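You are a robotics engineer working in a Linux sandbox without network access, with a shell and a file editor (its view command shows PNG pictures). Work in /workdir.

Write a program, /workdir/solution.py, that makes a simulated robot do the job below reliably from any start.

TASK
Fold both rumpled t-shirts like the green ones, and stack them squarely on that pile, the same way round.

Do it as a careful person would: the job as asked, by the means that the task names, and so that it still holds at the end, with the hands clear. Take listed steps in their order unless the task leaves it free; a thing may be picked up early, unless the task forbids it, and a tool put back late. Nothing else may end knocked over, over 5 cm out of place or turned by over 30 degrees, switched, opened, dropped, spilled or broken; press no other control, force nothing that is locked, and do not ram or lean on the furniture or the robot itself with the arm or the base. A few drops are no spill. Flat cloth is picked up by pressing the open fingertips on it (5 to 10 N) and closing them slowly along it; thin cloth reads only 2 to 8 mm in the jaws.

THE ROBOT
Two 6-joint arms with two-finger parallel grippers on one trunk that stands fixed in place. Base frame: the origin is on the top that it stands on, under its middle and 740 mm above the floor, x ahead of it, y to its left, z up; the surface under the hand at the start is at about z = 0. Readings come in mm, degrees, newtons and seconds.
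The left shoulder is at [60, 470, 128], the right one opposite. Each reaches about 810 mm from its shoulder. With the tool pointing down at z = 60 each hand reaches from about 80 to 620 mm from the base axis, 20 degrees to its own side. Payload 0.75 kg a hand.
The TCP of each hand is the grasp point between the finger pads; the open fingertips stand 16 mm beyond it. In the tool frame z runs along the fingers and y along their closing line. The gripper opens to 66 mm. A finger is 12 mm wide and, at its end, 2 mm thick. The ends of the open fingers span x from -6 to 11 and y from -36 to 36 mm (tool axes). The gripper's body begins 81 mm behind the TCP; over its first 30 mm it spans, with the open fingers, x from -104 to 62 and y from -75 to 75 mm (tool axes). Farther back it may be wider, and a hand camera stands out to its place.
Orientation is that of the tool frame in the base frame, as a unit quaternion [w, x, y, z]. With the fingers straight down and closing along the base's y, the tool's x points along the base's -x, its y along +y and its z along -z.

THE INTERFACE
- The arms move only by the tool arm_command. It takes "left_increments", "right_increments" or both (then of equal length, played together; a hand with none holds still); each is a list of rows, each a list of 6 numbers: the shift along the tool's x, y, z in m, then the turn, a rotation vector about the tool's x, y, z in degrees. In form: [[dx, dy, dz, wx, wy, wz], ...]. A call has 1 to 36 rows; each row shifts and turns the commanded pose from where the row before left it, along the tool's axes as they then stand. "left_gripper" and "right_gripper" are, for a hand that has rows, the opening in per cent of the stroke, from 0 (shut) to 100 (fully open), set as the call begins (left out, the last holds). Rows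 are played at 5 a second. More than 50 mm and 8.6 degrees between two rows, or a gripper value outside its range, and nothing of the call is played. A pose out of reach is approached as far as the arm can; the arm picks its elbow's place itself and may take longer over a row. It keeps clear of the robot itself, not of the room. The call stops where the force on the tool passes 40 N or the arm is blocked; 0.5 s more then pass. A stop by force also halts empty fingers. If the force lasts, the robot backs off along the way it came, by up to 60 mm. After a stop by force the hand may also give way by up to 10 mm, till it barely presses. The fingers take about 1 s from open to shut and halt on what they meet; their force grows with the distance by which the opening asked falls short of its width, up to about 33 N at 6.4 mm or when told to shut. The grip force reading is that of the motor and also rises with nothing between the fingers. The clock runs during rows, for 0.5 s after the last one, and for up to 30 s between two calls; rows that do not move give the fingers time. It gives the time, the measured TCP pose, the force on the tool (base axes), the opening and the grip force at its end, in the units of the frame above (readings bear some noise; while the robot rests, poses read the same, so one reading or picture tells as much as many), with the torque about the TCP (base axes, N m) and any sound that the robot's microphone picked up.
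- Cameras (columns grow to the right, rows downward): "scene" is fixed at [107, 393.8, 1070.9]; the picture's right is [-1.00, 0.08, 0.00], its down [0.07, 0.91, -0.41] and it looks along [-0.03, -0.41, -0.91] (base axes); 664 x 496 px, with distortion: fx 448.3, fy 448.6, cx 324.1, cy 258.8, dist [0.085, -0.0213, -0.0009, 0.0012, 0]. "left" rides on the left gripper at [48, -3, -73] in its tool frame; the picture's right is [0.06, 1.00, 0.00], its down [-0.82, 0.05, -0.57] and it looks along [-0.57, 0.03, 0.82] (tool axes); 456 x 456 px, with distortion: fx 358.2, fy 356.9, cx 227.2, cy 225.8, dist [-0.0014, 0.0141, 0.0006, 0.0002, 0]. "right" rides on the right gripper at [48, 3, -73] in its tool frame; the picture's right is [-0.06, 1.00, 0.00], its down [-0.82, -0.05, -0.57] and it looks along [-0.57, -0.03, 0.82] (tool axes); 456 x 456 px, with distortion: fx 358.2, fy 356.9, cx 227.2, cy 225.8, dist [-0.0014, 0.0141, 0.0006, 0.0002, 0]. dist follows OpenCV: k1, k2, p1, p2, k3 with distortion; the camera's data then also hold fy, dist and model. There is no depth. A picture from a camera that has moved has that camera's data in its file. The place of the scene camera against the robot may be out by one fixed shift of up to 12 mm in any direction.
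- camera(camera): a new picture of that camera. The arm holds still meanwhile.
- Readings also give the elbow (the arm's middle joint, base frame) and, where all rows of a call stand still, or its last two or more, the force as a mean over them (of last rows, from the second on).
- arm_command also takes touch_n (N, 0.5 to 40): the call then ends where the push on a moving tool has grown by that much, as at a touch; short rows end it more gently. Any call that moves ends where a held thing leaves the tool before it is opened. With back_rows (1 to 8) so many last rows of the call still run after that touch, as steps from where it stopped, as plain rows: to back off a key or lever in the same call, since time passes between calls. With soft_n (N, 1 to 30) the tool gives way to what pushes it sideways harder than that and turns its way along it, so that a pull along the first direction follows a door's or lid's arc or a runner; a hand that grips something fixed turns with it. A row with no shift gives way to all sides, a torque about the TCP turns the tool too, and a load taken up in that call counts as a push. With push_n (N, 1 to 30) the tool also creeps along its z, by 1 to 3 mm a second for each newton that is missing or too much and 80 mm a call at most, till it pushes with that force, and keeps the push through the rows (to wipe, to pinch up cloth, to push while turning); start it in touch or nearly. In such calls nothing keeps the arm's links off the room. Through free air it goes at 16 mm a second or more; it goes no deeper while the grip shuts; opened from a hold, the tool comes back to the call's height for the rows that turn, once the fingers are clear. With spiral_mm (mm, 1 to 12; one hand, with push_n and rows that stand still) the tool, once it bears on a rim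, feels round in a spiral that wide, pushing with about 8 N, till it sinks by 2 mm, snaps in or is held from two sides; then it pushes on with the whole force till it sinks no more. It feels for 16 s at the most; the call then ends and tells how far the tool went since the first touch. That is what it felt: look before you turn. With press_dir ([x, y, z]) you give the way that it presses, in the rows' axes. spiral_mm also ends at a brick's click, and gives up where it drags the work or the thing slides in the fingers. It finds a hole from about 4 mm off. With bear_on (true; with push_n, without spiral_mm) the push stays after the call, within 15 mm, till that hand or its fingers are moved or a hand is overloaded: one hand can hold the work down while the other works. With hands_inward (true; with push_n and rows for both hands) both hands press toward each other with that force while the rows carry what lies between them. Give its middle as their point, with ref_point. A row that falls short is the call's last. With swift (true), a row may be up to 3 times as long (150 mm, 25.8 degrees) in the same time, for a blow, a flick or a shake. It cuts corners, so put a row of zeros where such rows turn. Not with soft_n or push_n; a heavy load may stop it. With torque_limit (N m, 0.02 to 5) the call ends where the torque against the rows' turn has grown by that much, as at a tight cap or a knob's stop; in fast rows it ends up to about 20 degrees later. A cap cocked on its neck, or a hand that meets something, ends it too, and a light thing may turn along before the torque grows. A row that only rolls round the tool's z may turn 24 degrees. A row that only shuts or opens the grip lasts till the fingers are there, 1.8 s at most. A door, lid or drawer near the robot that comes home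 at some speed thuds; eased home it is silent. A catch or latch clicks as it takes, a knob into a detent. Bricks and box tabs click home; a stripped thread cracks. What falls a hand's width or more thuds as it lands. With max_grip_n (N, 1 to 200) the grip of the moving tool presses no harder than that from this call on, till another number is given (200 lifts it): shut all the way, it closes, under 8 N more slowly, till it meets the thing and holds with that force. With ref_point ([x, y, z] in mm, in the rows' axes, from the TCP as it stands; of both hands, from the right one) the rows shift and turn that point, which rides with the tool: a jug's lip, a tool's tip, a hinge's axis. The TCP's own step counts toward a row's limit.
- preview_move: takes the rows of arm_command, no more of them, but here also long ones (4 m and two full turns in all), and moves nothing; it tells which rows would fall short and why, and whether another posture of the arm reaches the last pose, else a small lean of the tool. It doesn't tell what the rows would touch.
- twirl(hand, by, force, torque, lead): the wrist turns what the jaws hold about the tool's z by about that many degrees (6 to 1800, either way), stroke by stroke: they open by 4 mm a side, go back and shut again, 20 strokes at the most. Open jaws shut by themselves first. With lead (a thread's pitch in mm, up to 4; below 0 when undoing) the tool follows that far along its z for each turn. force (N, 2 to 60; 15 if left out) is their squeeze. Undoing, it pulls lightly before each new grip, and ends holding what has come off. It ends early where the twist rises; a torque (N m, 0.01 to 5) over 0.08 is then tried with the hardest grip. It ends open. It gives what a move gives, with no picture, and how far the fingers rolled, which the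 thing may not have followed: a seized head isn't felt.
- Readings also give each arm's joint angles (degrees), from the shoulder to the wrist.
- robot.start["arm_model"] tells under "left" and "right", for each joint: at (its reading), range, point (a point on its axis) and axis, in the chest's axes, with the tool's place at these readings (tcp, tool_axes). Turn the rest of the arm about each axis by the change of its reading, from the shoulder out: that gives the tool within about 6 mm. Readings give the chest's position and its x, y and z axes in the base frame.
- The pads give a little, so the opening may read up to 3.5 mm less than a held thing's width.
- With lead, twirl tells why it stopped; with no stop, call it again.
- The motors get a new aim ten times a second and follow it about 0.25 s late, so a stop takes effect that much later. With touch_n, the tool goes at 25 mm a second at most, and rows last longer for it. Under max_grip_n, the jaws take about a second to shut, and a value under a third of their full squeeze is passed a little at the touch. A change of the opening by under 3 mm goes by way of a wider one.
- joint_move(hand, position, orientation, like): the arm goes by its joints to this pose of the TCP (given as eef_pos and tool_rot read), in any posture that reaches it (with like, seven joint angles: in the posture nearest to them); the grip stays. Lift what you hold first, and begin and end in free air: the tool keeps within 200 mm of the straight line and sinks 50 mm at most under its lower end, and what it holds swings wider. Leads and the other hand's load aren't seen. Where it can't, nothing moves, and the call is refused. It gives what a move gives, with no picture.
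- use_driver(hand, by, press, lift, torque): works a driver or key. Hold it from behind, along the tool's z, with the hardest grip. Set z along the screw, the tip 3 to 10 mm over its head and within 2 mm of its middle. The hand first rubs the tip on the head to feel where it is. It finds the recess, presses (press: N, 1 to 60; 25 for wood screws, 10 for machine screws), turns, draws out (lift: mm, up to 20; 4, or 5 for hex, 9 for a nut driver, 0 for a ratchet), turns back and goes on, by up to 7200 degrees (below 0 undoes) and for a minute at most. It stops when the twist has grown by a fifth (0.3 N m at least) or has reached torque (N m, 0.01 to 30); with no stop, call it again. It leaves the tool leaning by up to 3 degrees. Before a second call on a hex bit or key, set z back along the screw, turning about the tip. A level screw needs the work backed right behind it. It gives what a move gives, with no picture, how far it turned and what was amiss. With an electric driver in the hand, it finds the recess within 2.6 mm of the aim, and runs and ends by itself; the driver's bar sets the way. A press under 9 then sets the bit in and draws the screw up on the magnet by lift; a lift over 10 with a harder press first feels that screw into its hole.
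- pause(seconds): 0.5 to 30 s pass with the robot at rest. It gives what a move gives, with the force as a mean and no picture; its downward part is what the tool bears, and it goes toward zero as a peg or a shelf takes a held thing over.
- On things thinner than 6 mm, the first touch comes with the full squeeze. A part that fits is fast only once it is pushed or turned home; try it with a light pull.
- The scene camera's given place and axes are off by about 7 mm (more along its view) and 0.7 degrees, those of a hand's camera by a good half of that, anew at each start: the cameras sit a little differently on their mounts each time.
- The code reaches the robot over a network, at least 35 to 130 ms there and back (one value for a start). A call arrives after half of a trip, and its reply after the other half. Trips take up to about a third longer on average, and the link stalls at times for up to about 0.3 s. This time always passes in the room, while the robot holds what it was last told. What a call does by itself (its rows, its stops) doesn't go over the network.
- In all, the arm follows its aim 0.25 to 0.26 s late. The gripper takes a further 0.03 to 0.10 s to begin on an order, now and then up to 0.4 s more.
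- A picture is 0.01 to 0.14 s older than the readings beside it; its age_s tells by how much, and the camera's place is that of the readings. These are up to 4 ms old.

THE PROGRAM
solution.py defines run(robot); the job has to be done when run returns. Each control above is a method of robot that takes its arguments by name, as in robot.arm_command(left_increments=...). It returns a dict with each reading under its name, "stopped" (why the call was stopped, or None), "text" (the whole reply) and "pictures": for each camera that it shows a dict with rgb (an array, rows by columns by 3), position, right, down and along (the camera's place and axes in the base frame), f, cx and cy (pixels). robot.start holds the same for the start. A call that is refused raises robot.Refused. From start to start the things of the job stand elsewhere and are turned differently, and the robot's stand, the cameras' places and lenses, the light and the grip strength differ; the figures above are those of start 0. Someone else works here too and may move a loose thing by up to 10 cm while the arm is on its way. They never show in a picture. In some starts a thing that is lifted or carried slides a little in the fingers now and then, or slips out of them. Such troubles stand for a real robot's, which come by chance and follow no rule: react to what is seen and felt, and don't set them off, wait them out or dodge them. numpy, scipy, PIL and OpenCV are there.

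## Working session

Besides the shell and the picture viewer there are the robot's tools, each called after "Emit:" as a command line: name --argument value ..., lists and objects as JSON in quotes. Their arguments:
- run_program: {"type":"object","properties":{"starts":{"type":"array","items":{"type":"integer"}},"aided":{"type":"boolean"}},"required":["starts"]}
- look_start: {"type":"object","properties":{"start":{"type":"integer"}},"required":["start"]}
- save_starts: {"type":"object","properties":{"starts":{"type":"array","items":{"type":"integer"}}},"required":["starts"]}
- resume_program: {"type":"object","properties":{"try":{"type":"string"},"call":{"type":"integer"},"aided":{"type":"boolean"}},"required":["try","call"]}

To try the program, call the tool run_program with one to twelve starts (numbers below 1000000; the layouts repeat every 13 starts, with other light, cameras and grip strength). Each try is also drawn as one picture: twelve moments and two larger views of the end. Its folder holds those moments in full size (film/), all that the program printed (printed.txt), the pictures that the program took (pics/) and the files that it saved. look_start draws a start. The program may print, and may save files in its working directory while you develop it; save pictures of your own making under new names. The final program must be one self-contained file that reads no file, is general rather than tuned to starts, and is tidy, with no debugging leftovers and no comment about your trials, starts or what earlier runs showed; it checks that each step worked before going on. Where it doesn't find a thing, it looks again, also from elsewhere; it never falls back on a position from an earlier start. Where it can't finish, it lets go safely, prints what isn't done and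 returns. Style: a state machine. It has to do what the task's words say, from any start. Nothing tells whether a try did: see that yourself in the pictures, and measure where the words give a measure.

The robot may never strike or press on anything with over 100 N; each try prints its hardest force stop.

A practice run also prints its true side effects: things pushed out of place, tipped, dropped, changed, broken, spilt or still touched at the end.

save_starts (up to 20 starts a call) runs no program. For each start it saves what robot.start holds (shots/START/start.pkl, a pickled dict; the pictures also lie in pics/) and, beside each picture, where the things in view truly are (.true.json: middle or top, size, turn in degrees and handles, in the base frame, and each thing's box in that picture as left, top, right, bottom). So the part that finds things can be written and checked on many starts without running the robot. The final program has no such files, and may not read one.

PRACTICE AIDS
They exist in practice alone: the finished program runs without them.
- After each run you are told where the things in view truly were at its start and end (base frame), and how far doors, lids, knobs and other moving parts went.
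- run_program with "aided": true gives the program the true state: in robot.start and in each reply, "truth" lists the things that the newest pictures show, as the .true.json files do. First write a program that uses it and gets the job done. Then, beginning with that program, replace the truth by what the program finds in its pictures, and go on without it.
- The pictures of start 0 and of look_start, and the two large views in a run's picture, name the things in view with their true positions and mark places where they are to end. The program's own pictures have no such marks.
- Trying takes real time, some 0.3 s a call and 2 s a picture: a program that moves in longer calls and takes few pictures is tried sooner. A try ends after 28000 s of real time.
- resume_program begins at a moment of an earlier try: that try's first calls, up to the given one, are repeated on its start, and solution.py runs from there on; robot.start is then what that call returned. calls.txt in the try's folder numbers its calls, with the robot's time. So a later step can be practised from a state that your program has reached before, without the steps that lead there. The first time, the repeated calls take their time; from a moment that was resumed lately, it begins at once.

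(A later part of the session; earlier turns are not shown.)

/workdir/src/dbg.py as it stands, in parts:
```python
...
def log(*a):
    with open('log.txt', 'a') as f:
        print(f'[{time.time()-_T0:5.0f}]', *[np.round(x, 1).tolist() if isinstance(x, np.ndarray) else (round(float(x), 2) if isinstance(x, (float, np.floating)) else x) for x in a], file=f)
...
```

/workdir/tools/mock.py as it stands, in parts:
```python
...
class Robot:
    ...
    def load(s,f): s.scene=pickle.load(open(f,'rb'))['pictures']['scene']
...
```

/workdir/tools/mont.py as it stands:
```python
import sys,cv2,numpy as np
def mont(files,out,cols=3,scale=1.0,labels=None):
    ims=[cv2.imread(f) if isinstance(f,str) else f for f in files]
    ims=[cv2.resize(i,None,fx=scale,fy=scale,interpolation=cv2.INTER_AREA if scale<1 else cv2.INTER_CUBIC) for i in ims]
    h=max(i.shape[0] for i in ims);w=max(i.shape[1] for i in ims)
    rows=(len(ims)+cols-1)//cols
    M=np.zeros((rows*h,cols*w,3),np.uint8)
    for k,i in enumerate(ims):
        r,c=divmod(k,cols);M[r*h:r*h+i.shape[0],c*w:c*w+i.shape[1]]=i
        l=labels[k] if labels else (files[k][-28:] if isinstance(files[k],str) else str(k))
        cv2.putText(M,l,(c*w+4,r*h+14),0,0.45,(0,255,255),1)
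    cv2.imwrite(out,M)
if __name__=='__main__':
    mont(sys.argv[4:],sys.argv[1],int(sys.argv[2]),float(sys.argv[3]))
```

```bash
cd /workdir && sed -n 420,460p src/f_job.py; cat tools/ed.py tools/lg.sh tools/pk.py tools/raw.py tools/states.py; cat /tmp/m3.py; ls runs | tail -20; cat tools/seq.py
```

```text
        block = Block(view.sight(self.shirt.colour, self.top + 18 * len(self.stacked) + 8).main_part().cloth, self.pile.frame.angle)
        log('stacked', self.pile.frame.local(block.frame.origin), wrap(block.frame.angle - self.pile.frame.angle), block.size, block.sticks_out, block.full)
        self.stacked.append(self.shirt)
        return self.next_shirt

    # -------- ending

    def recover(self, why):
        log('SETBACK', repr(why))
        self.eyes.view('scene')
        self.setbacks += 1
        self.arms.stay(HANDS, jaws={h: STROKE for h in HANDS})
        return self.finish if self.setbacks > 2 or self.shirt is None else self.assess

    def finish(self):
        self.hands.park(np.vstack([evenly(WORK_AREA, 100.0), evenly(self.pile.corners(), 30.0)]))
        self.eyes.view('scene')
        return None


def run(robot):
    robot = Spy(robot)
    if RESUME:
        job, state = RESUME(robot) if callable(RESUME) else restore(robot, RESUME)
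    else:
        job = Job(robot)
        state = job.survey
    while state:
        log('STATE', state.__name__)
        dump(job, state)
        P['peek'] = P.get('peeks', {}).get(state.__name__, 0)
        try:
            state = state()
        except (Blocked, Setback, robot.Refused) as why:
            state = job.recover(why)
        if (robot.last['clock'] > MAXCLOCK or state and state.__name__ in P.get('stop', ())) and state and state != job.finish:
            state = job.finish
def sub(path, a, b):
    path='/workdir/src/'+path; s=open(path).read(); assert s.count(a)==1,(path,a,s.count(a)); open(path,'w').write(s.replace(a,b))
def between(path, a, b, new):
    path='/workdir/src/'+path; s=open(path).read(); i=s.index(a); j=s.index(b,i) if b else len(s); open(path,'w').write(s[:i]+new+s[j:])
# compact log: lg.sh RUNDIR [from-pattern]
sed -n "/${2:-STATE}/,\$p" /workdir/runs/$1/log.txt | grep -v -e ' t=' -e '] match [lr]' -e 'stops so far' -e '] look' | cut -c9-190 | awk '/ pic /{printf "%s%s ",$1,substr($3,1,1);next}{print}'
# pk.py RUN STATE 'slice' size [only]: pictures taken within a state, one row per start
exec(open('/workdir/tools/lib.py').read())
import re
run,state,idx,size=sys.argv[1],sys.argv[2],eval(sys.argv[3]),int(sys.argv[4]);only=eval(sys.argv[5]) if len(sys.argv)>5 else None
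C=np.array(eval(os.environ.get('C','300,120,80')),float);R=float(os.environ.get('R',330));ims=[];lab=[]
for d in rundirs(run):
    st=int(d.split('start')[-1].split('_')[0])
    if only and st not in only: continue
    groups=[];on=False
    for l in open(d+'/log.txt'):
        if 'STATE' in l:
            on=l.split()[-1]==state
            if on: groups.append([])
        m=re.search(r'#(\d+) pic (\w+)',l)
        if m and on: groups[-1].append((int(m.group(1)),m.group(2)))
    for g in groups:
        if len(g)<2 and len(idx)>1: continue
        for i in idx:
            if i>=len(g) or -i>len(g): ims.append(np.zeros((size,size,3),np.uint8));lab.append('');continue
            n,cam=g[i];p=pickle.load(open(f'{d}/rec/{n:03d}_{cam}.pkl','rb'))['pictures'][cam];im=p['rgb'][:,:,::-1].copy()
            if cam=='scene':
                c=project(p,C);r=int(R*p['f']/((C-p['position'])@p['along']));im=cv2.getRectSubPix(im,(2*r,2*r),(float(c[0]),float(c[1])))
            ims.append(cv2.resize(im,(size,size),interpolation=cv2.INTER_CUBIC if im.shape[0]<size else cv2.INTER_AREA));lab.append(f's{st} #{n}{cam[0]}')
mont(ims,'/workdir/pics/m1.png',int(os.environ.get('COLS',len(idx))),1,lab)
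# raw.py out cols size run_start:n,n,... ; scene pictures are cropped round the given 3-D point (env C) with half size R
exec(open('/workdir/tools/lib.py').read())
cols,size=int(sys.argv[1]),int(sys.argv[2]);C=np.array(eval(os.environ.get('C','300,120,80')),float);R=float(os.environ.get('R',330));ims=[];lab=[]
for a in sys.argv[3:]:
    d,ns=a.split(':');run,st=d.split('_')
    for n in ns.split(','):
        f=glob.glob(f'/workdir/runs/{run}_start{st}*/rec/{int(n):03d}_*.pkl');f=[x for x in f if x.split('start')[1].split('/')[0].split('_')[0]==st][0];cam=f.split('_')[-1][:-4];p=pickle.load(open(f,'rb'))['pictures'][cam];im=p['rgb'][:,:,::-1].copy()
        if cam=='scene':
            c=project(p,C);r=int(R*p['f']/((C-p['position'])@p['along']));im=cv2.getRectSubPix(im,(2*r,2*r),(float(c[0]),float(c[1])))
        ims.append(cv2.resize(im,(size,size),interpolation=cv2.INTER_CUBIC));lab.append(f's{st} #{n}')
mont(ims,'/workdir/pics/m1.png',cols,1,lab)
import sys,glob,re
for d in sorted(glob.glob(f'/workdir/runs/{sys.argv[1]}_*'),key=lambda d:int(d.split('start')[-1].split('_')[0])):
    out=[];n=0
    for l in open(d+'/log.txt'):
        m=re.search(r'#(\d+) ',l)
        if m: n=int(m.group(1))
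        if 'STATE' in l:
            s=l.split()[-1]
            if s not in('survey','measure_pile','next_shirt','assess'): out.append(f'{s}@{n}')
        if 'SETBACK' in l or 'CRASH' in l: out.append('!'+l[16:110].strip())
        if 'MOVED' in l: out.append('M?')
    print(d.split('_',1)[-1],l[:7],' '.join(out))
import sys;sys.path.insert(0,'/workdir/tools')
from mock import *
G,r,J,go=setup(7,13)
fs=sorted(glob.glob('/workdir/runs/007_start7/rec/*scene.pkl'));r.load(fs[0])
for s in 'survey measure_pile next_shirt'.split(): go(s)
J.board.origin[1]=-197;J.pile=G['Block'](G['filled']([np.array([[250,204],[449,204],[449,384],[250,384]])]),180);J.pile_offset*=0
for F in (G['Frame']((440,-47),182),G['Frame']((65,-55),0)):
  for up in (0,1):
    r.draw(F.place(G['PATTERN']));go('assess')
    if up: J.sight.printed[200:220,300:320]=True
    go('spread')
F=J.board
r.load(fs[0]);r.draw(F.place(G['PATTERN']),(150,140,40));J.shirt.colour=J.waiting[0].colour;go('assess');go('fold_side')
go('fold_side')
S=np.array([[0,90],[365,90],[385,50],[385,-50],[365,-90],[0,-90]])
r.load(fs[0]);r.draw(F.place(S),(150,140,40));go('swing_strip')
r.load(fs[0]);r.draw(J.shirt.frame.place(S-[190,0]),(150,140,40));go('fold_in_half')
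r.load(fs[0]);r.draw(J.shirt.frame.place([[-80,90],[115,90],[115,-90],[-80,-90]]),(150,140,40));go('stack')
go('finish')
008_start21
008_start22
008_start23
009_start13
010_start13
011_start13
012_start13
013_start13
014_start24
014_start25
014_start26
014_start27
014_start28
014_start29
014_start30
014_start31
014_start32
014_start33
014_start34
014_start35
# scene pictures that precede log lines matching a pattern; one row per start
exec(open('/workdir/tools/lib.py').read())
import re
run,pat=sys.argv[1],sys.argv[2];kw=eval('dict('+(sys.argv[3] if len(sys.argv)>3 else '')+')')
only=kw.pop('only',None);cols=kw.pop('cols',6);rows=kw.pop('rows',True);sl=kw.pop('sl',slice(None));ims=[];lab=[]
kw={**dict(res=2.0,x0=30,x1=530,y0=-360,y1=230),**kw}
for d in rundirs(run):
    st=int(d.split('start')[-1].split('_')[0])
    if only and st not in only: continue
    last=None;got=[]
    for l in open(d+'/log.txt'):
        m=re.search(r'#(\d+) pic scene',l)
        if m: last=int(m.group(1))
        if re.search(pat,l) and last and last not in got: got.append(last)
    got=got[sl]
    if rows: got=got[:cols]
    for n in got:
        r=pickle.load(open(f'{d}/rec/{n:03d}_scene.pkl','rb'));c=Canvas(r['pictures']['scene'],**kw);ims.append(c.im);lab.append(f'    s{st} #{n}')
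    while rows and got and len(ims)%cols: ims.append(ims[-1]*0);lab.append('')
mont(ims,'/workdir/pics/m1.png',cols,1,lab)
```

```bash
cd /workdir && sh tools/lg.sh 014_start30 | tail -60
```

```text
#159l #160r contact left miss [0.3, 0.9] z -0.05 slant 12.9
contact right miss [-0.6, -1.9] z 3.14 slant 12.75
#163l #164r pinched left miss [-2.8, 10.7] 5.94 5.8
pinched right miss [-1.7, -10.1] 9.99 6.0
#166l #167r #169s #170l #171r       text: right hand out of reach, approached as far as the arm can: row 16 (row 16: the arm can't take that pose from this posture; short by 4.0 mm and 4.0 degrees)
SETBACK Blocked('a pose was out of reach')
#173s STATE assess
   resync left [-3.9, 0.2, 1.2, 0.8, -0.3, 0.6]
   resync right [0.7, 0.2, 0.2, 0.2, 1.3, -0.6]
#176s STATE unfurl
pinch {'left': [511.0, 205.0, 22.0, -32.0, 0.0, 0.0]} 371.91
#178s MOVED?
#179l contact left miss [-1.3, -2.1] z 0.31 slant -0.3
pinched left miss [-0.3, -2.0] -4.39 1.5
#185s pinch {'right': [309.0, -86.0, 22.0, 105.0, 0.0, 0.0]} 227.12
#187s #188r contact right miss [-2.2, -1.8] z 4.28 slant -0.59
pinched right miss [-0.5, -4.5] 4.08 4.5
span 360.15
#196s pinch {'left': [183.0, 71.0, 22.0, -61.0, 0.0, 0.0]} 94.37
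#198s #199l contact left miss [-1.4, 0.4] z -0.61 slant 0.08
pinched left miss [9.1, 5.6] -0.72 3.8
span 401.78
stretched 391.78 430.68
#205s STATE assess
   resync left [4.2, -0.7, -1.1, -0.1, -0.2, -0.2]
   resync right [5.2, -2.0, 1.2, -0.5, -0.3, 0.2]
#210s open? 0.78 [465.0, -28.6] -178.69 print 0.0 widths [294.4, 292.3, 294.2] extent [1.5, -227.3] [302.8, 230.8]
STATE open_out
lie 0.94 [165.5, -31.5, -89.7, 303.9, 0.5, 90.0, 1.0, 0.9, 1.0] hems [[459.4, -173.5], [458.1, 114.0]] [[462.0, -172.0], [456.0, 112.0]] [[174.0, -264.0], [168.0, 192.0]]
pinch {'left': [442.0, 105.0, 22.0, 42.0, 0.0, 0.0], 'right': [447.0, -152.0, 22.0, -43.0, 0.0, 0.0]} 112.02
#212s #213l #214r contact left miss [-2.2, 1.1] z 2.19 slant 0.59
contact right miss [-1.8, -0.6] z 4.29 slant -0.44
pinched left miss [-1.6, 2.6] 1.99 2.8
pinched right miss [-2.2, -2.1] 3.4 2.0
yaws {'left': np.float64(45.24552904300053), 'right': np.float64(-45.15232392110363)}
stretched 243 216.41
#220s    traced {'left': [-2, -5, 2, 0, 1, 0], 'right': [0, -4, -1, 0, -1, 0]}
   traced {'left': [-7, -7, 1, 0, 2, 0], 'right': [1, -2, -1, 0, 0, 0]}
STATE assess
   resync left [-3.7, -3.6, 9.9, -0.2, 1.7, -0.9]
   resync right [-1.8, -1.0, 10.6, 0.3, 0.3, 0.6]
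#227s open? 0.89 [76.7, -51.7] -2.49 print 0.0 widths [278.7, 281.0, 280.9] extent [-6.7, -213.6] [382.9, 163.0]
rises [29.3, 26.8]
STATE spread
pinch {'left': [417.0, 47.0, 22.0, -92.0, 5.0, -9.0], 'right': [411.0, -169.0, 22.0, 88.0, 5.0, 9.0]} 26.03
#229s #230l #231r contact left miss [-2.2, -0.7] z 2.03 slant 2.81
contact right miss [-1.3, -2.0] z 3.63 slant 2.7
#234l #235r pinched left miss [-0.1, 5.0] 3.23 2.0
pinched right miss [1.9, -7.4] 5.03 2.5
#237l #238r #240s    traced {'left': [-1, 2, 5, 0, -39, 0], 'right': [-2, -1, 5, 0, 1, 0]}
   traced {'left': [1, 2, 11, -1, -6, 0], 'right': [2, 3, -5, 0, -1, 0]}
   traced {'left': [-3, -5, -15, 0, 0, 0], 'right': [1, 4, 5, 0, 1, 0]}
   traced {'left': [-3, -1, -5, 0, -1, 0], 'right': [0, 1, 3, 0, 0, 0]}
   traced {'left': [-1, 2, -6, 0, -1, 0], 'right': [-1, -2, -1, 0, -4, 0]}
   traced {'left': [1, 1, 4, 0, 1, 0], 'right': [-1, 1, -4, 0, -6, 0]}
   traced {'left': [3, -6, 2, 0, 8, 0], 'right': [-1, 1, -1, 0, -11, 0]}
STATE finish
   resync left [4.3, 4.1, 7.0, 0.1, -0.9, -0.0]
   resync right [-3.5, -0.1, 11.3, -0.6, 0.6, -0.1]
#251s 
```

View /workdir/start0/pics/000_scene.png

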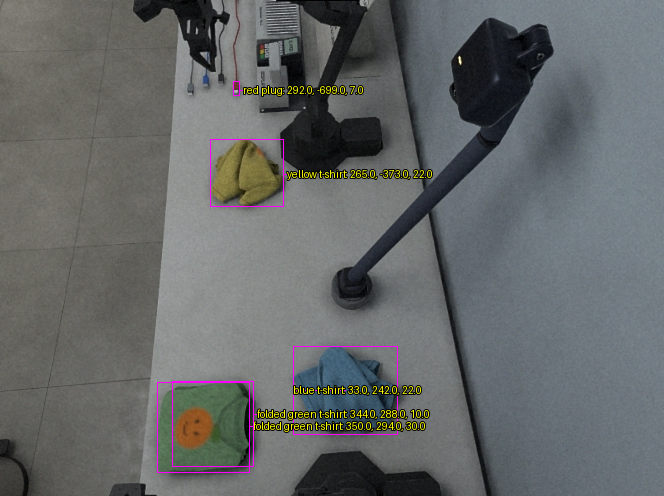

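```bash
cd /workdir && cat tools/lib.py | head -80; cat tools/mock.py; for s in 25 27 29 30 32 33 34; do grep -B3 -A2 "out of reach," runs/014_start$s/log.txt | grep -v traced | cut -c9-330 | tail -5; echo; done
```

```text
import sys,glob,pickle,time,os
sys.path.insert(0,'/workdir/tools')
from geo import *
from mont import mont
for f in ['a_head','b_arms','c_vision','d_shape']: exec(open(f'/workdir/src/{f}.py').read())
class Canvas:
    def __init__(s,p,res=1.5,x0=0,x1=540,y0=-420,y1=250,z=4):
        s.im=topview(p,z,x0,x1,y0,y1,res);s.a=(res,x1,y1)
    def px(s,q):
        res,x1,y1=s.a;q=np.asarray(q,float);return np.round(np.stack([(y1-q[...,1])/res,(x1-q[...,0])/res],-1)).astype(np.int32)
    def poly(s,q,c,closed=True): cv2.polylines(s.im,[s.px(q)],closed,c,1,cv2.LINE_AA)
    def dot(s,q,c,r=3,t=-1): cv2.circle(s.im,tuple(int(v) for v in s.px(q[:2])),r,c,t)
def rundirs(run): return sorted(glob.glob(f'/workdir/runs/{run}_*'),key=lambda d:int(d.split('start')[-1].split('_')[0]))
import sys,os,pickle,runpy,json,glob,time,numpy as np,cv2
sys.path.insert(0,'/workdir/tools')
from geo import project
from scipy.spatial.transform import Rotation as R
class Robot:
    class Refused(Exception): pass
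    def __init__(s,st):
        s.start=pickle.load(open(f'/workdir/shots/{st}/start.pkl','rb'))
        s.start['truth']=json.load(open(f'/workdir/shots/{st}/pics/000_scene.true.json'))['things']
        s.s=dict(s.start);s.rel={};s.scene=s.start['pictures']['scene']
        for h in('left','right'):
            p,M=s.pose(h);c=s.start['pictures'][h]
            s.rel[h]={k:M.T@(c[k]-(p if k=='position' else 0)) for k in('position','right','down','along')}
    def load(s,f): s.scene=pickle.load(open(f,'rb'))['pictures']['scene']
    def draw(s,poly,colour=(75,120,150)):
        s.scene=dict(s.scene);im=s.scene['rgb'].copy()
        def px(q): q=np.array(q,float);return project(s.scene,np.c_[q,np.full(len(q),4)]).round().astype(np.int32)
        u,v=px([[100,-250]])[0];g=im[v,u].astype(float)
        cv2.fillPoly(im,[px([[30,190],[530,190],[530,-340],[30,-340]])],g.tolist());cv2.fillPoly(im,[px(poly)],(g*colour/160).tolist());s.scene['rgb']=im
    def ground(s,p): return 41 if 240<p[0]<460 and 195<p[1]<390 else 3
    def pose(s,h):
        q=s.s[h+'_tool_rot'];return np.array(s.s[h+'_eef_pos']),R.from_quat([*q[1:],q[0]]).as_matrix()
    def arm_command(s,**k):
        json.dumps(k);s.s=dict(s.s);m=3 if k.get('swift') else 1
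        ls={len(k[a]) for a in k if 'incr' in a};assert len(ls)==1 and 1<=max(ls)<=36
        s.s['stopped']=None
        for h in('left','right'):
            if h+'_increments' not in k: continue
            p,M=s.pose(h)
            for i,r in enumerate(k[h+'_increments']):
                assert np.linalg.norm(r[:3])<=.05*m and np.linalg.norm(r[3:])<=8.6*m
                p=p+M@r[:3]*1000;M=M@R.from_rotvec(r[3:],degrees=True).as_matrix()
                if 'touch_n' in k and i>=2: s.s['stopped']='the force on the tool changed by as much as was asked';break
            if 'push_n' in k:
                t=p+M@[2,0,16];p=p+M[:,2]*(s.ground(t)-t[2])/M[2,2]
            q=R.from_matrix(M).as_quat();s.s[h+'_eef_pos']=p.round(1).tolist();s.s[h+'_tool_rot']=[q[3],*q[:3]]
            if h+'_gripper' in k: s.s[h+'_opening']=max(3,k[h+'_gripper']*.66)
        s.s['clock']+=max(ls)*.2+.6
        return {**s.s,'pictures':{},'text':''}
    def pause(s,seconds):
        s.s['clock']+=seconds;return s.s
    def camera(s,camera):
        c=dict(s.scene)
        if camera!='scene':
            c=dict(s.start['pictures'][camera]);p,M=s.pose(camera)
            for k,v in s.rel[camera].items(): c[k]=M@v+(p if k=='position' else 0)
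            v,u=np.mgrid[:c['rgb'].shape[0],:c['rgb'].shape[1]]
            d=((u-c['cx'])/c['f'])[...,None]*c['right']+((v-c['cy'])/c['f'])[...,None]*c['down']+c['along']
            P=c['position']+d*((s.ground(p)-c['position'][2])/np.minimum(d[...,2],-.01))[...,None]
            uv=project(s.scene,P).astype(np.float32);c['rgb']=cv2.remap(s.scene['rgb'],uv[...,0],uv[...,1],cv2.INTER_LINEAR)
        return {'pictures':{camera:c},'truth':s.start['truth'],'text':'','stopped':None}
def setup(st,as_start=None):
    d=f'/tmp/mock_start{as_start or st}';os.system(f'rm -rf {d}');os.makedirs(d);os.chdir(d)
    G={};exec(compile(open('/workdir/solution.py').read(),'/workdir/solution.py','exec'),G);r=Robot(st);J=G['Job'](G['Spy'](r))
    A=J.arms;plan=A.plan
    def checked(ways,speed,swing):
        rows=plan(ways,speed,swing);n=len(next(iter(rows.values())))
        c=min(A.clearance({h:rows[h][i] if h in rows else A.sent[h] for h in G['HANDS']}) for i in range(n))
        st=max(A.strain(h,p,[p[4]])[0] for h in rows for p in rows[h]);tw=max(abs(p[3]-A.bearing(h,p)) for h in rows for p in rows[h])
        ro=max(A.forearm_roll(h,p)*(abs(p[5])>2) for h in rows for p in rows[h])
        if c<8 or st>0 or tw>165 or ro>65: print('   WARN clear %.0f strain %.0f twist %.0f roll %.0f'%(c,st,tw,ro),{h:np.round(rows[h][-1]).tolist() for h in rows})
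        return rows
    A.plan=checked
    def go(name):
        t=time.time();c=r.s['clock']
        try: nx=getattr(J,name)();nx=nx and nx.__name__
        except G['Setback'] as e: nx='SETBACK '+str(e)
        print(name,'->',nx,'sim %.0f cpu %.1f'%(r.s['clock']-c,time.time()-t))
    return G,r,J,go
   #197 t=256.1 l n=19 p=[403.2, 351.0, 225.3] F=[-1.7, -0.4, -1.7] o=5.8 ff=24.1  
   #197 t=256.1 r n=19 p=[396.6, 223.6, 188.9] F=[0.7, -0.6, 0.9] o=6.5 ff=13.4  
      text: right hand out of reach, approached as far as the arm can: row 16 (row 16: the arm can't take that pose from this posture; short by 6.0 mm and 6.0 degrees)
SETBACK Blocked('a pose was out of reach')
   #198 pic scene

   #220 t=278.6 l n=18 p=[409.8, 344.5, 230.6] F=[-3.2, -0.7, -2.6] o=6.0 ff=33.3  
   #220 t=278.6 r n=18 p=[402.0, 210.9, 198.1] F=[-4.7, -2.8, 1.4] o=3.2 ff=33.3  
      text: right hand out of reach, approached as far as the arm can: row 16 (row 16: the arm can't take that pose from this posture; short by 4.0 mm and 6.0 degrees)
SETBACK Blocked('a pose was out of reach')
   #221 pic scene

   #208 t=276.9 l n=19 p=[415.5, 342.7, 219.3] F=[3.1, -2.1, 0.3] o=4.4 ff=27.4  
   #208 t=276.9 r n=19 p=[396.4, 218.1, 197.7] F=[-1.2, -0.4, 0.7] o=4.9 ff=27.0  
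      text: right hand out of reach, approached as far as the arm can: row 17 (row 17: the arm can't take that pose from this posture; short by 4.0 mm and 6.0 degrees)
SETBACK Blocked('a pose was out of reach')
   #209 pic scene

   #172 t=217.6 l n=18 p=[414.1, 336.7, 223.6] F=[1.9, -0.4, -1.1] o=5.2 ff=27.1  
   #172 t=217.6 r n=18 p=[407.2, 217.8, 197.6] F=[-1.2, -0.5, 1.4] o=5.5 ff=27.0  
      text: right hand out of reach, approached as far as the arm can: row 16 (row 16: the arm can't take that pose from this posture; short by 4.0 mm and 4.0 degrees)
SETBACK Blocked('a pose was out of reach')
   #173 pic scene

   #195 t=263.2 l n=19 p=[410.0, 339.2, 215.0] F=[2.6, 0.1, -0.2] o=5.9 ff=29.2  
   #195 t=263.2 r n=19 p=[407.5, 213.0, 192.9] F=[-3.2, -2.5, 1.7] o=4.7 ff=29.0  
      text: right hand out of reach, approached as far as the arm can: row 16 (row 16: the arm can't take that pose from this posture; short by 6.0 mm and 6.0 degrees)
SETBACK Blocked('a pose was out of reach')
   #196 pic scene

   #216 t=281.8 l n=17 p=[416.1, 327.6, 233.8] F=[0.1, -0.8, -0.2] o=4.9 ff=32.9  
   #216 t=281.8 r n=17 p=[416.0, 204.4, 206.5] F=[-3.5, -1.4, 2.5] o=3.0 ff=32.8  
      text: right hand out of reach, approached as far as the arm can: row 14 (row 14: the arm can't take that pose from this posture; short by 6.0 mm and 7.0 degrees)
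SETBACK Blocked('a pose was out of reach')
   #217 pic scene

   #189 t=232.7 l n=18 p=[420.6, 328.5, 231.9] F=[0.4, 0.7, -0.9] o=4.0 ff=32.4  
   #189 t=232.7 r n=18 p=[412.6, 205.1, 208.8] F=[0.1, -0.1, 0.6] o=3.2 ff=33.2  
      text: right hand out of reach, approached as far as the arm can: row 15 (row 15: the arm can't take that pose from this posture; short by 5.0 mm and 5.0 degrees)
SETBACK Blocked('a pose was out of reach')
   #190 pic scene
```

```bash
cd /workdir && C=320,60,100 R=330 COLS=6 python tools/pk.py 014 stack '[7,8,9,10,11,12]' 300 '(25,27,30,32,34)'
```

```text
(no output)
```

View /workdir/pics/m1.png

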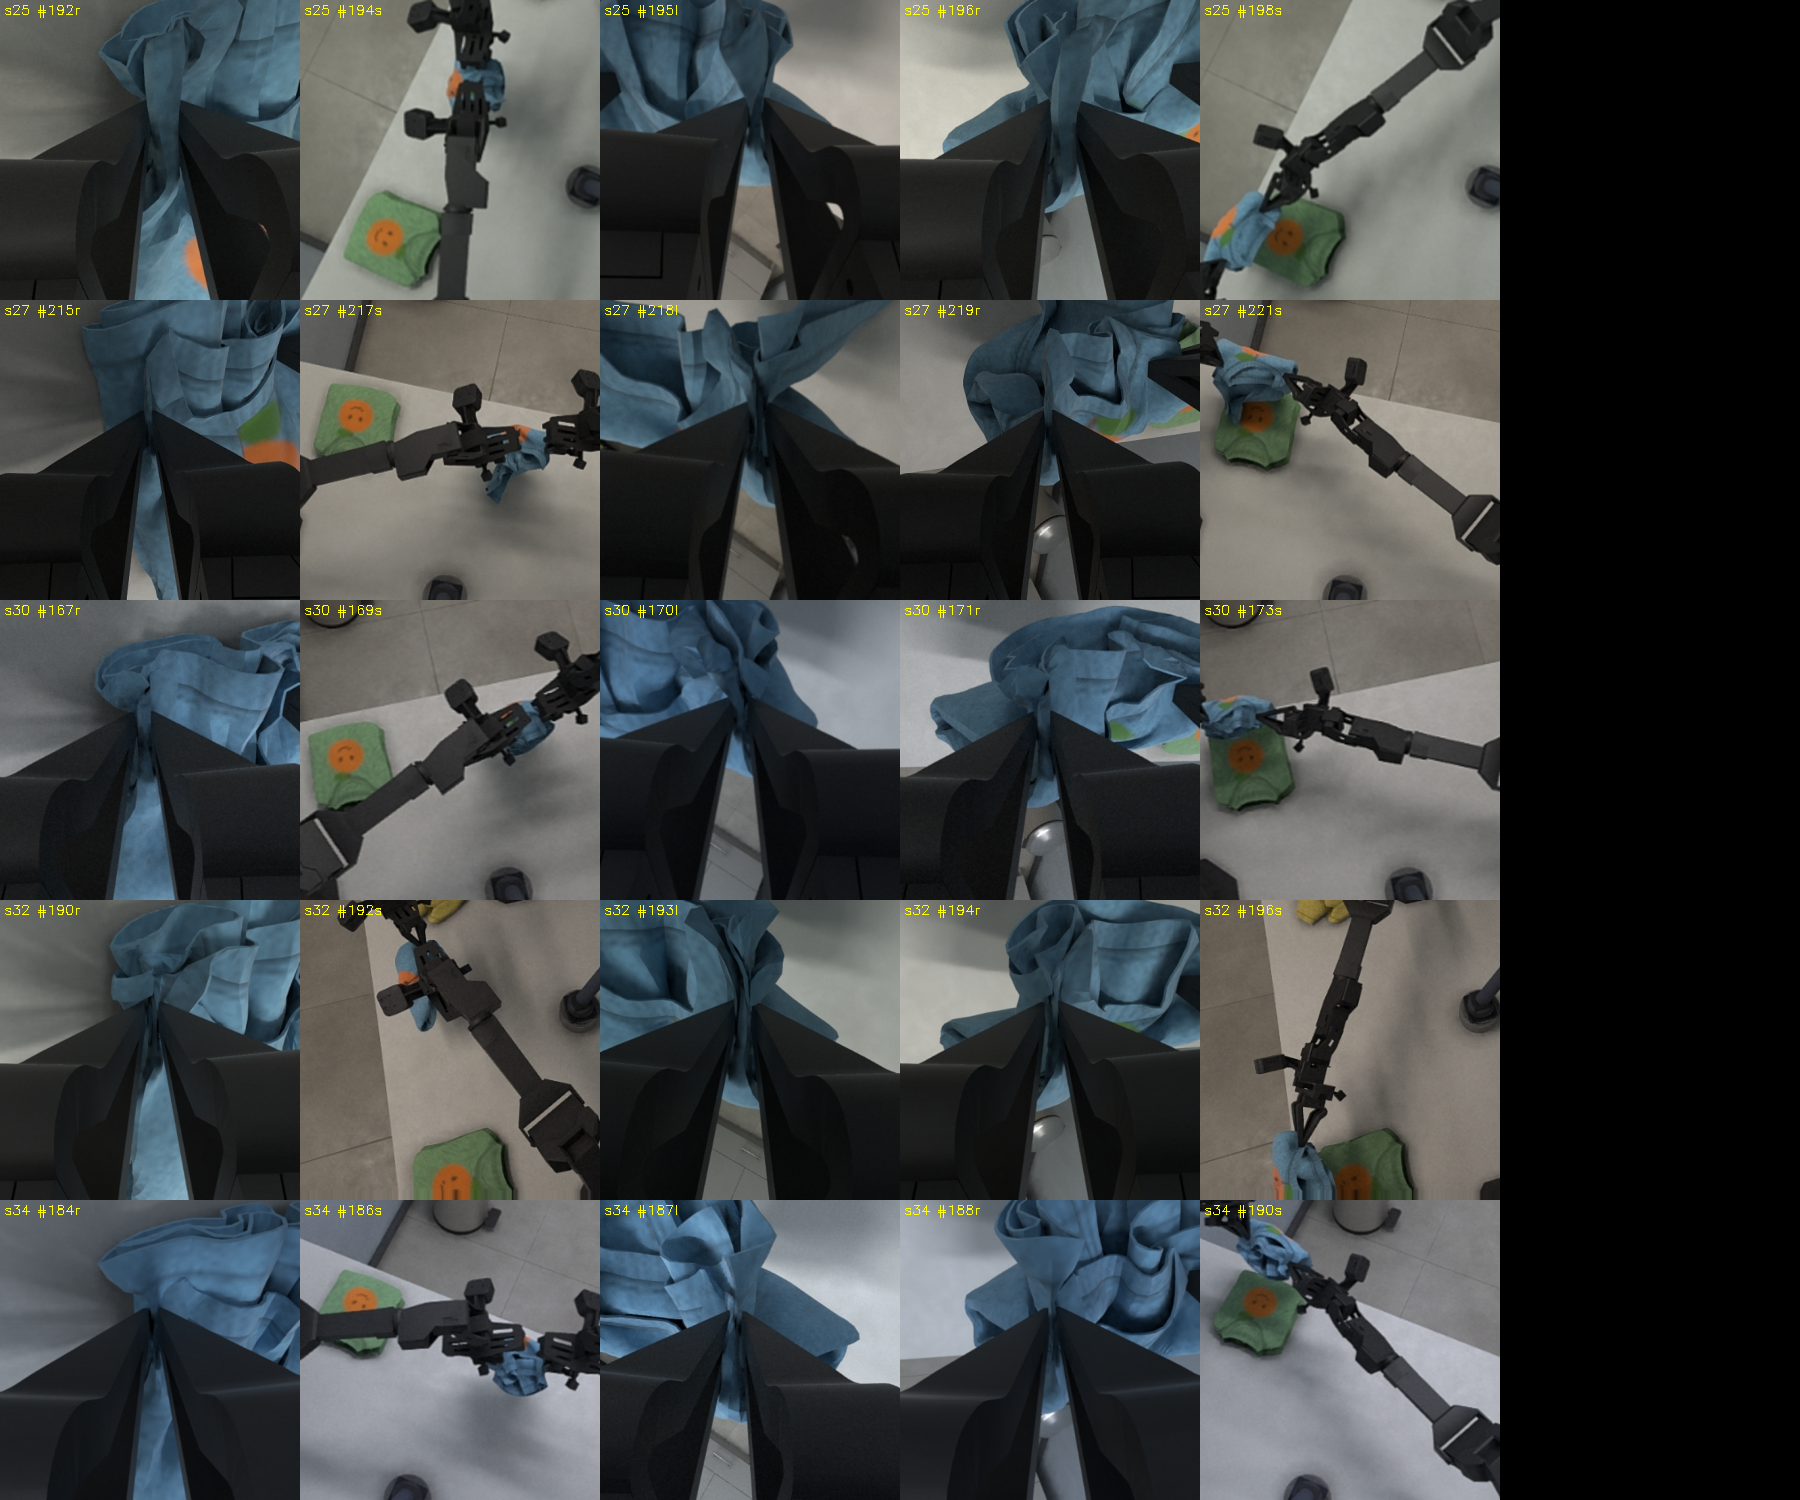

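```bash
cd /workdir && python -c "
import pickle,glob,numpy as np
for s,n in ((25,198),(27,221),(29,209),(30,173),(32,196),(33,217),(34,190)):
    r=pickle.load(open(f'runs/014_start{s}/rec/{n:03d}_scene.pkl','rb'))
    print(s,r['right_joint angles'],r['left_joint angles'])
    r=pickle.load(open(f'runs/014_start{s}/rec/{n-4:03d}_scene.pkl','rb'))
    print('  before',r['right_joint angles'],r['left_joint angles'])
r=pickle.load(open('runs/014_start30/rec/000_start.pkl','rb'));print(r['arm_model']['right'])
"
```

```text
25 [63.5, 53.4, 0.0, 43.8, 48.0, 3.3, 11.6] [5.5, -3.7, 0.0, 98.7, 25.7, 81.5, 7.2]
  before [44.7, 4.6, 0.0, 90.2, 23.3, 75.2, 18.1] [67.3, 23.0, 0.0, 67.8, -4.0, 66.2, 90.9]
27 [63.2, 50.1, 0.0, 48.1, 20.8, 1.8, 42.7] [6.2, -1.0, 0.0, 94.5, 25.9, 84.7, 4.1]
  before [39.0, 4.1, 0.0, 90.4, 23.4, 76.1, 17.5] [64.2, 27.9, 0.0, 58.2, 0.0, 70.5, 82.1]
29 [63.7, 51.3, 0.0, 46.1, 25.9, 2.1, 38.4] [6.3, 0.3, 0.0, 95.2, 26.2, 82.9, 1.9]
  before [37.8, 2.0, 0.0, 93.4, 24.2, 76.9, 14.1] [66.8, 32.7, 0.0, 48.0, -2.2, 75.0, 86.6]
30 [62.9, 52.8, 0.0, 43.8, 32.5, 2.2, 32.8] [7.3, 0.3, 0.0, 94.4, 26.0, 83.4, 3.2]
  before [43.1, 3.7, 0.0, 90.8, 22.1, 73.6, 22.4] [65.8, 25.3, 0.0, 61.8, -0.3, 69.0, 82.5]
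32 [62.6, 51.7, 0.0, 45.9, 35.9, 3.1, 23.4] [7.3, -1.0, 0.0, 97.4, 25.6, 81.0, 7.6]
  before [38.1, -1.0, 0.0, 96.9, 23.3, 74.1, 17.9] [66.6, 30.9, 0.0, 51.1, 0.2, 73.2, 82.1]
33 [61.7, 49.9, 0.0, 47.1, 40.2, 3.1, 18.4] [9.2, -0.6, 0.0, 93.3, 24.9, 82.4, 10.8]
  before [43.2, 4.7, 0.0, 87.5, 22.3, 76.6, 21.7] [67.2, 21.7, 0.0, 63.3, -2.3, 71.1, 86.3]
34 [61.9, 49.5, 0.0, 47.5, 37.3, 3.2, 25.5] [8.7, 1.7, 0.0, 91.0, 25.5, 84.8, 7.0]
  before [38.9, 0.0, 0.0, 93.6, 23.1, 76.6, 17.9] [67.1, 31.8, 0.0, 48.9, -1.1, 74.6, 84.4]
{'at': [-4.07, -13.34, 0.0, 88.27, 0.06, 105.82, -4.06], 'range': [[-175.0, 175.0], [-104.0, 70.0], [0.0, 0.0], [2.0, 178.0], [-175.0, 175.0], [-105.0, 126.0], [-175.0, 175.0]], 'point': [[60.0, -470.0, -48.0], [60.0, -470.0, 0.0], [60.0, -470.0, 0.0], [48.8, -469.2, 305.7], [241.4, -482.9, 357.7], [337.7, -489.8, 383.7], [336.4, -489.6, 278.9]], 'axis': [[0.0, 0.0, 1.0], [0.071, 0.9975, 0.0], [0.0, 0.0, 0.0], [0.071, 0.9975, 0.0], [0.9632, -0.0686, 0.26], [0.0708, 0.9975, 0.001], [-0.013, 0.002, -0.9999]], 'slides': [False, False, False, False, False, False, False], 'tcp': [335.2, -489.4, 184.0], 'tool_axes': [[-0.9999, 0.0007, 0.0122], [0.0007, 1.0, 0.002], [-0.0122, 0.002, -0.9999]]}
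```

```bash
cd /workdir && cat runs/*/log.txt | grep "text:" | cut -c9- | sed -e 's/[0-9.]\+/N/g' | sort | uniq -c | sort -rn | head -30; cat runs/*/log.txt | grep -o "STOP.*" | sed -e 's/[0-9.]\+/N/g' | sort | uniq -c; grep -B6 -A3 "STOP" runs/014_start26/log.txt | head -50 | cut -c1-260
```

```text
    194       text: stops so far: N, the hardest at N N
     20       text: right hand out of reach, approached as far as the arm can: row N (row N: the arm can't take that pose from this posture; short by N mm and N degrees)
     15       text: right hand out of reach, approached as far as the arm can: row N (row N: joint N at its end (N is at the shoulder); short by N mm and N degrees)
      7       text: stops so far: N
      4       text: hardest press of base, trunk or arm so far: N N | stops so far: N
      3       text: left hand out of reach, approached as far as the arm can: row N (row N: the arm would meet the robot's body; short by N mm and N degrees)
      2       text: left hand out of reach, approached as far as the arm can: row N (row N: the arm can't take that pose from this posture; short by N mm and N degrees)
      1       text: the left upper arm leant on something, up to N N | hardest press of base, trunk or arm so far: N N | stops so far: N
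      1       text: right hand out of reach, approached as far as the arm can: row N (row N: the arm would meet the other arm; short by N mm and N degrees)
      1       text: left hand out of reach, approached as far as the arm can: row N (row N: the arm would meet the other arm; short by N mm and N degrees)
      1       text: left hand out of reach, approached as far as the arm can: row N (row N: joint N at its end (N is at the shoulder); short by N mm and N degrees) | the left forearm leant on something, up to N N | stops so far: N
      1       text: left hand out of reach, approached as far as the arm can: row N (row N: joint N at its end (N is at the shoulder); short by N mm and N degrees) | stops so far: N, the hardest at N N
      1       text: left hand out of reach, approached as far as the arm can: row N (row N: joint N at its end (N is at the shoulder); short by N mm and N degrees)
      1 STOP stopped in row N (left hand): the arm was blocked (upper arm on something outside); the commanded pose is now 
      2 STOP stopped in row N (left hand): the arm was blocked; the commanded pose is now the measured one
    114 STOP stopped in row N (left hand): the force on the tool changed by as much as was asked; the commanded pose now li
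      2 STOP stopped in row N (left hand): the force on the tool passed its limit at N N (the readings are from after the
      5 STOP stopped in row N (left hand): the force on the tool passed its limit at N N (the readings are from after the 
      2 STOP stopped in row N (right hand): the arm was blocked; the commanded pose is now the measured one
      2 STOP stopped in row N (right hand): the force on the tool changed by as much as was asked; the commanded pose now 
     32 STOP stopped in row N (right hand): the force on the tool changed by as much as was asked; the commanded pose now l
      2 STOP stopped in row N (right hand): the force on the tool passed its limit at N N (the readings are from after th
      3 STOP stopped in row N (right hand): the force on the tool passed its limit at N N (the readings are from after the
      3 STOP stopped in row N (right hand): the held thing left the tool; the commanded pose is now the measured one
[  138]    #27 pic scene
[  139]    #28 pic left
[  140] match left [-34.7, 194.7] guess [1.7, -3.5] got [-10.3, -9.5] 0.92
[  143]    #29 t=35.6 l n=3 p=[-51.3, 185.6, 29.5] F=[0.7, -1.3, 2.2] o=43.9 ff=0.1  
[  147]    #30 t=37.2 l n=5 p=[-52.1, 185.5, 22.0] F=[3.3, 4.5, 22.1] o=44.5 ff=1.2 push_n=6 
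[  147] contact left miss [-0.8, 0.6] z 6.01 slant -0.25
[  154]    #31 t=38.2 l n=4 p=[-57.0, 192.0, 21.6] F=[-0.4, -2.8, 8.1] o=18.5 ff=0.0 left_gripper=0 STOP stopped in row 3 (left hand): the force on the tool passed its limit at 50 N (the readings are from after the 
[  154]       text: stops so far: 1, the hardest at 50 N
[  154] SETBACK Blocked('stopped in row 3 (left hand): the force on the tool passed its limit at 50 N (the readings are from after the stop); the commanded pose is now the measured one')
[  156]    #32 pic scene
--
[  183] match left [-50.9, 198.2] guess [-9.4, -8.9] got [-11.4, -8.9] 0.91
[  186]    #39 t=49.1 l n=3 p=[-57.8, 195.5, 30.1] F=[-0.1, -0.9, 2.3] o=43.7 ff=0.0  
[  186]       text: stops so far: 1, the hardest at 50 N
[  199]    #40 t=50.7 l n=5 p=[-59.5, 196.3, 22.1] F=[3.9, 4.3, 22.7] o=44.1 ff=1.2 push_n=6 
[  199]       text: stops so far: 1, the hardest at 50 N
[  199] contact left miss [-0.6, 0.5] z 6.1 slant -0.12
[  212]    #41 t=51.8 l n=4 p=[-67.3, 207.4, 21.3] F=[-2.4, 4.3, 5.0] o=7.6 ff=2.9 left_gripper=0 STOP stopped in row 3 (left hand): the force on the tool passed its limit at 46 N (the readings are from after the 
[  212]       text: stops so far: 2, the hardest at 50 N
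[  212] SETBACK Blocked('stopped in row 3 (left hand): the force on the tool passed its limit at 46 N (the readings are from after the stop); the commanded pose is now the measured one')
[  215]    #42 pic scene
--
[  262] match left [-48.4, 195.8] guess [-10.3, -9.0] got [-10.3, -11.0] 0.92
[  266]    #49 t=62.7 l n=3 p=[-53.1, 193.1, 30.2] F=[0.2, -1.0, 1.3] o=43.6 ff=0.1  
[  266]       text: stops so far: 2, the hardest at 50 N
[  279]    #50 t=64.3 l n=5 p=[-54.7, 193.2, 22.0] F=[3.1, 4.0, 22.1] o=43.9 ff=0.9 push_n=6 
[  279]       text: stops so far: 2, the hardest at 50 N
[  279] contact left miss [-0.6, 0.4] z 6.0 slant -0.11
[  295]    #51 t=65.4 l n=4 p=[-67.4, 207.7, 21.5] F=[-1.4, 13.5, 21.8] o=2.2 ff=29.0 left_gripper=0 STOP stopped in row 3 (left hand): the force on the tool passed its limit at 56 N (the readings are from after the 
[  295]       text: stops so far: 3, the hardest at 56 N
[  295] SETBACK Blocked('stopped in row 3 (left hand): the force on the tool passed its limit at 56 N (the readings are from after the stop); the commanded pose is now the measured one')
[  297]    #52 pic scene
```

```bash
cd /workdir && cat > /tmp/f1.py <<'E'
import glob,re,numpy as np
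rows=[]
for d in sorted(glob.glob('runs/014_*')):
    st='';last={}
    for l in open(d+'/log.txt'):
        if 'STATE' in l: st=l.split()[-1]
        m=re.search(r't=\S+ (\w) n=(\d+) p=(\[.*?\]) F=(\[.*?\]) o=(\S+) ff=(\S+) (.*)',l)
        if not m: continue
        h=m.group(1);p=eval(m.group(3));F=eval(m.group(4))
        if h in last and 'gripper=0' in m.group(7) and 'push' in last[h][2]:
            a=last[h];rows.append((st,h,d[-2:],a[0],a[1][2],F[2],np.round(np.subtract(p,a[0]),1).tolist(),m.group(5),a[3]))
        last[h]=(p,F,m.group(7),round(last[h][0][2]-p[2],1) if h in last else 0)
import collections
g=collections.defaultdict(list)
for r in rows: g[r[0],r[1]].append(r)
for k,v in g.items(): print(k,len(v),'Fpress',np.percentile([r[4] for r in v],[0,25,50,75,100]).round(),'Fclosed',np.percentile([r[5] for r in v],[0,25,50,75,100]).round(),'open',np.percentile([float(r[7]) for r in v],[0,25,50,75,100]).round(1))
for r in rows:
    if r[4]>16 or r[4]<2 or float(r[7])<1.3: print(r)
E
python /tmp/f1.py
```

```text
('make_room', 'r') 9 Fpress [2. 3. 3. 4. 4.] Fclosed [2. 2. 3. 4. 5.] open [5.  7.6 7.8 8.4 9.3]
('unfurl', 'l') 45 Fpress [ 1.  4.  9. 12. 23.] Fclosed [ 1.  7. 10. 12. 22.] open [ 0.   2.8  3.8  4.6 18.5]
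('unfurl', 'r') 29 Fpress [ 2.  7. 10. 11. 15.] Fclosed [ 5.  9. 12. 14. 18.] open [2.2 3.1 4.3 4.9 6.1]
('open_out', 'l') 26 Fpress [ 2.  7.  9. 11. 20.] Fclosed [ 5.  8. 11. 13. 22.] open [1.9 2.7 3.4 4.3 6.5]
('open_out', 'r') 26 Fpress [ 2.  7.  9. 10. 13.] Fclosed [ 5. 10. 11. 12. 15.] open [2.  3.  3.9 4.7 6.1]
('spread', 'l') 12 Fpress [ 6.  8. 11. 12. 15.] Fclosed [ 5. 11. 12. 13. 14.] open [1.9 2.3 2.4 2.6 4.2]
('spread', 'r') 12 Fpress [ 4. 11. 12. 13. 15.] Fclosed [ 7. 13. 14. 15. 18.] open [2.2 2.4 2.5 2.6 3.2]
('fold_side', 'l') 19 Fpress [ 7. 10. 11. 13. 19.] Fclosed [10. 12. 13. 14. 17.] open [2.4 3.1 3.4 3.7 5.7]
('fold_side', 'r') 19 Fpress [ 8. 12. 13. 17. 21.] Fclosed [10. 14. 14. 15. 17.] open [2.2 2.4 2.6 3.  6.5]
('fold_in_half', 'l') 9 Fpress [ 5.  5.  8.  9. 11.] Fclosed [ 6.  6.  7.  9. 10.] open [0.  2.5 3.  3.2 4. ]
('fold_in_half', 'r') 9 Fpress [ 2.  8.  8.  9. 13.] Fclosed [ 1. 10. 11. 11. 13.] open [1.5 2.5 2.9 3.1 3.5]
('stack', 'l') 7 Fpress [ 9. 10. 10. 11. 13.] Fclosed [ 6.  8.  9. 10. 11.] open [4.  4.8 5.8 6.  6.2]
('stack', 'r') 7 Fpress [ 2.  2.  8. 10. 16.] Fclosed [ 1.  5. 10. 12. 16.] open [3.  3.2 5.  5.7 7.9]
('open_out', 'r', '24', [177.5, -230.5, 20.0], 1.9, 5.0, [1.1, 0.9, -1.6], '5.9', 8.1)
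('unfurl', 'l', '25', [-52.0, 260.2, 21.6], 1.9, 0.6, [0.6, 0.6, -2.8], '2.2', 9.4)
('fold_side', 'r', '25', [145.0, -150.2, 18.3], 16.7, 16.0, [15.1, 4.6, 0.6], '2.7', 9.1)
('unfurl', 'l', '25', [475.7, 385.0, 25.2], 3.5, 1.8, [-1.6, -1.0, -3.1], '0.0', 7.3)
('unfurl', 'l', '26', [-52.1, 185.5, 22.0], 22.1, 8.1, [-4.9, 6.5, -0.4], '18.5', 7.5)
('unfurl', 'l', '26', [-59.5, 196.3, 22.1], 22.7, 5.0, [-7.8, 11.1, -0.8], '7.6', 8.0)
('unfurl', 'l', '26', [-54.7, 193.2, 22.0], 22.1, 21.8, [-12.7, 14.5, -0.5], '2.2', 8.2)
('open_out', 'l', '27', [171.5, 197.0, 16.8], 1.8, 7.1, [-0.2, -1.5, -0.9], '5.5', 12.0)
('stack', 'r', '27', [261.6, -200.8, 19.0], 1.7, 2.1, [-6.0, 25.5, -1.3], '3.2', 11.6)
('unfurl', 'l', '27', [477.2, 404.5, 17.4], 1.0, 15.0, [-3.4, 6.3, -1.3], '7.0', 15.3)
('unfurl', 'l', '28', [-1.3, 217.6, 20.8], 1.5, 5.6, [0.1, -0.2, -1.5], '3.0', 10.3)
('unfurl', 'l', '29', [6.8, 210.7, 19.8], 1.7, 10.0, [0.3, -1.3, -0.6], '2.7', 10.8)
('fold_side', 'l', '29', [49.1, 124.6, 19.9], 18.6, 14.7, [16.4, -3.5, -0.1], '2.4', 7.5)
('unfurl', 'l', '29', [458.3, 385.2, 16.6], 7.3, 13.5, [-2.0, 2.3, -0.5], '0.0', 12.9)
('unfurl', 'l', '29', [480.9, 398.2, 16.2], 7.3, 11.8, [-1.3, 2.4, -0.2], '0.0', 13.9)
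('fold_side', 'r', '30', [362.5, -185.3, 18.3], 17.8, 15.3, [-13.8, 2.0, 1.0], '2.5', 10.0)
('fold_side', 'r', '30', [91.0, -174.1, 20.3], 18.8, 15.2, [16.2, 2.1, -0.3], '2.5', 5.9)
('unfurl', 'l', '30', [518.4, 212.1, 16.3], 1.3, 1.3, [-1.0, -0.1, -4.7], '1.5', 14.5)
('unfurl', 'l', '31', [194.6, 174.1, 17.4], 1.0, 6.8, [-0.8, 0.3, -2.8], '3.2', 12.2)
('fold_side', 'r', '31', [371.9, -140.5, 17.4], 17.3, 14.5, [-12.3, 1.7, 0.3], '2.4', 9.7)
('fold_in_half', 'l', '31', [378.9, 13.8, 13.9], 8.6, 6.5, [-15.5, -11.1, -3.7], '0.0', 7.8)
('unfurl', 'l', '31', [382.7, 3.1, 15.6], 1.7, 7.1, [-1.7, -0.6, -0.9], '3.4', 15.1)
('fold_side', 'l', '33', [72.8, 97.5, 19.4], 18.2, 14.8, [13.4, -3.3, 0.1], '5.7', 7.8)
('fold_in_half', 'r', '33', [412.6, -131.6, 10.0], 1.5, 1.2, [-24.2, -5.2, -7.2], '1.9', 13.5)
('unfurl', 'l', '34', [-2.0, 182.0, 16.8], 1.4, 6.8, [2.6, -3.0, -1.1], '2.4', 12.0)
('fold_side', 'r', '34', [137.6, -171.8, 18.3], 18.7, 15.4, [17.9, 6.8, -0.1], '2.4', 7.6)
('stack', 'r', '34', [243.6, -214.6, 22.3], 16.3, 9.5, [-2.3, 25.2, -0.9], '3.2', 8.8)
('open_out', 'l', '35', [160.4, 166.4, 18.8], 20.3, 14.7, [-12.3, -8.4, -0.3], '3.4', 8.4)
('fold_side', 'r', '35', [82.0, -145.1, 18.6], 20.7, 17.0, [13.4, 3.0, -0.1], '3.0', 7.8)
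```

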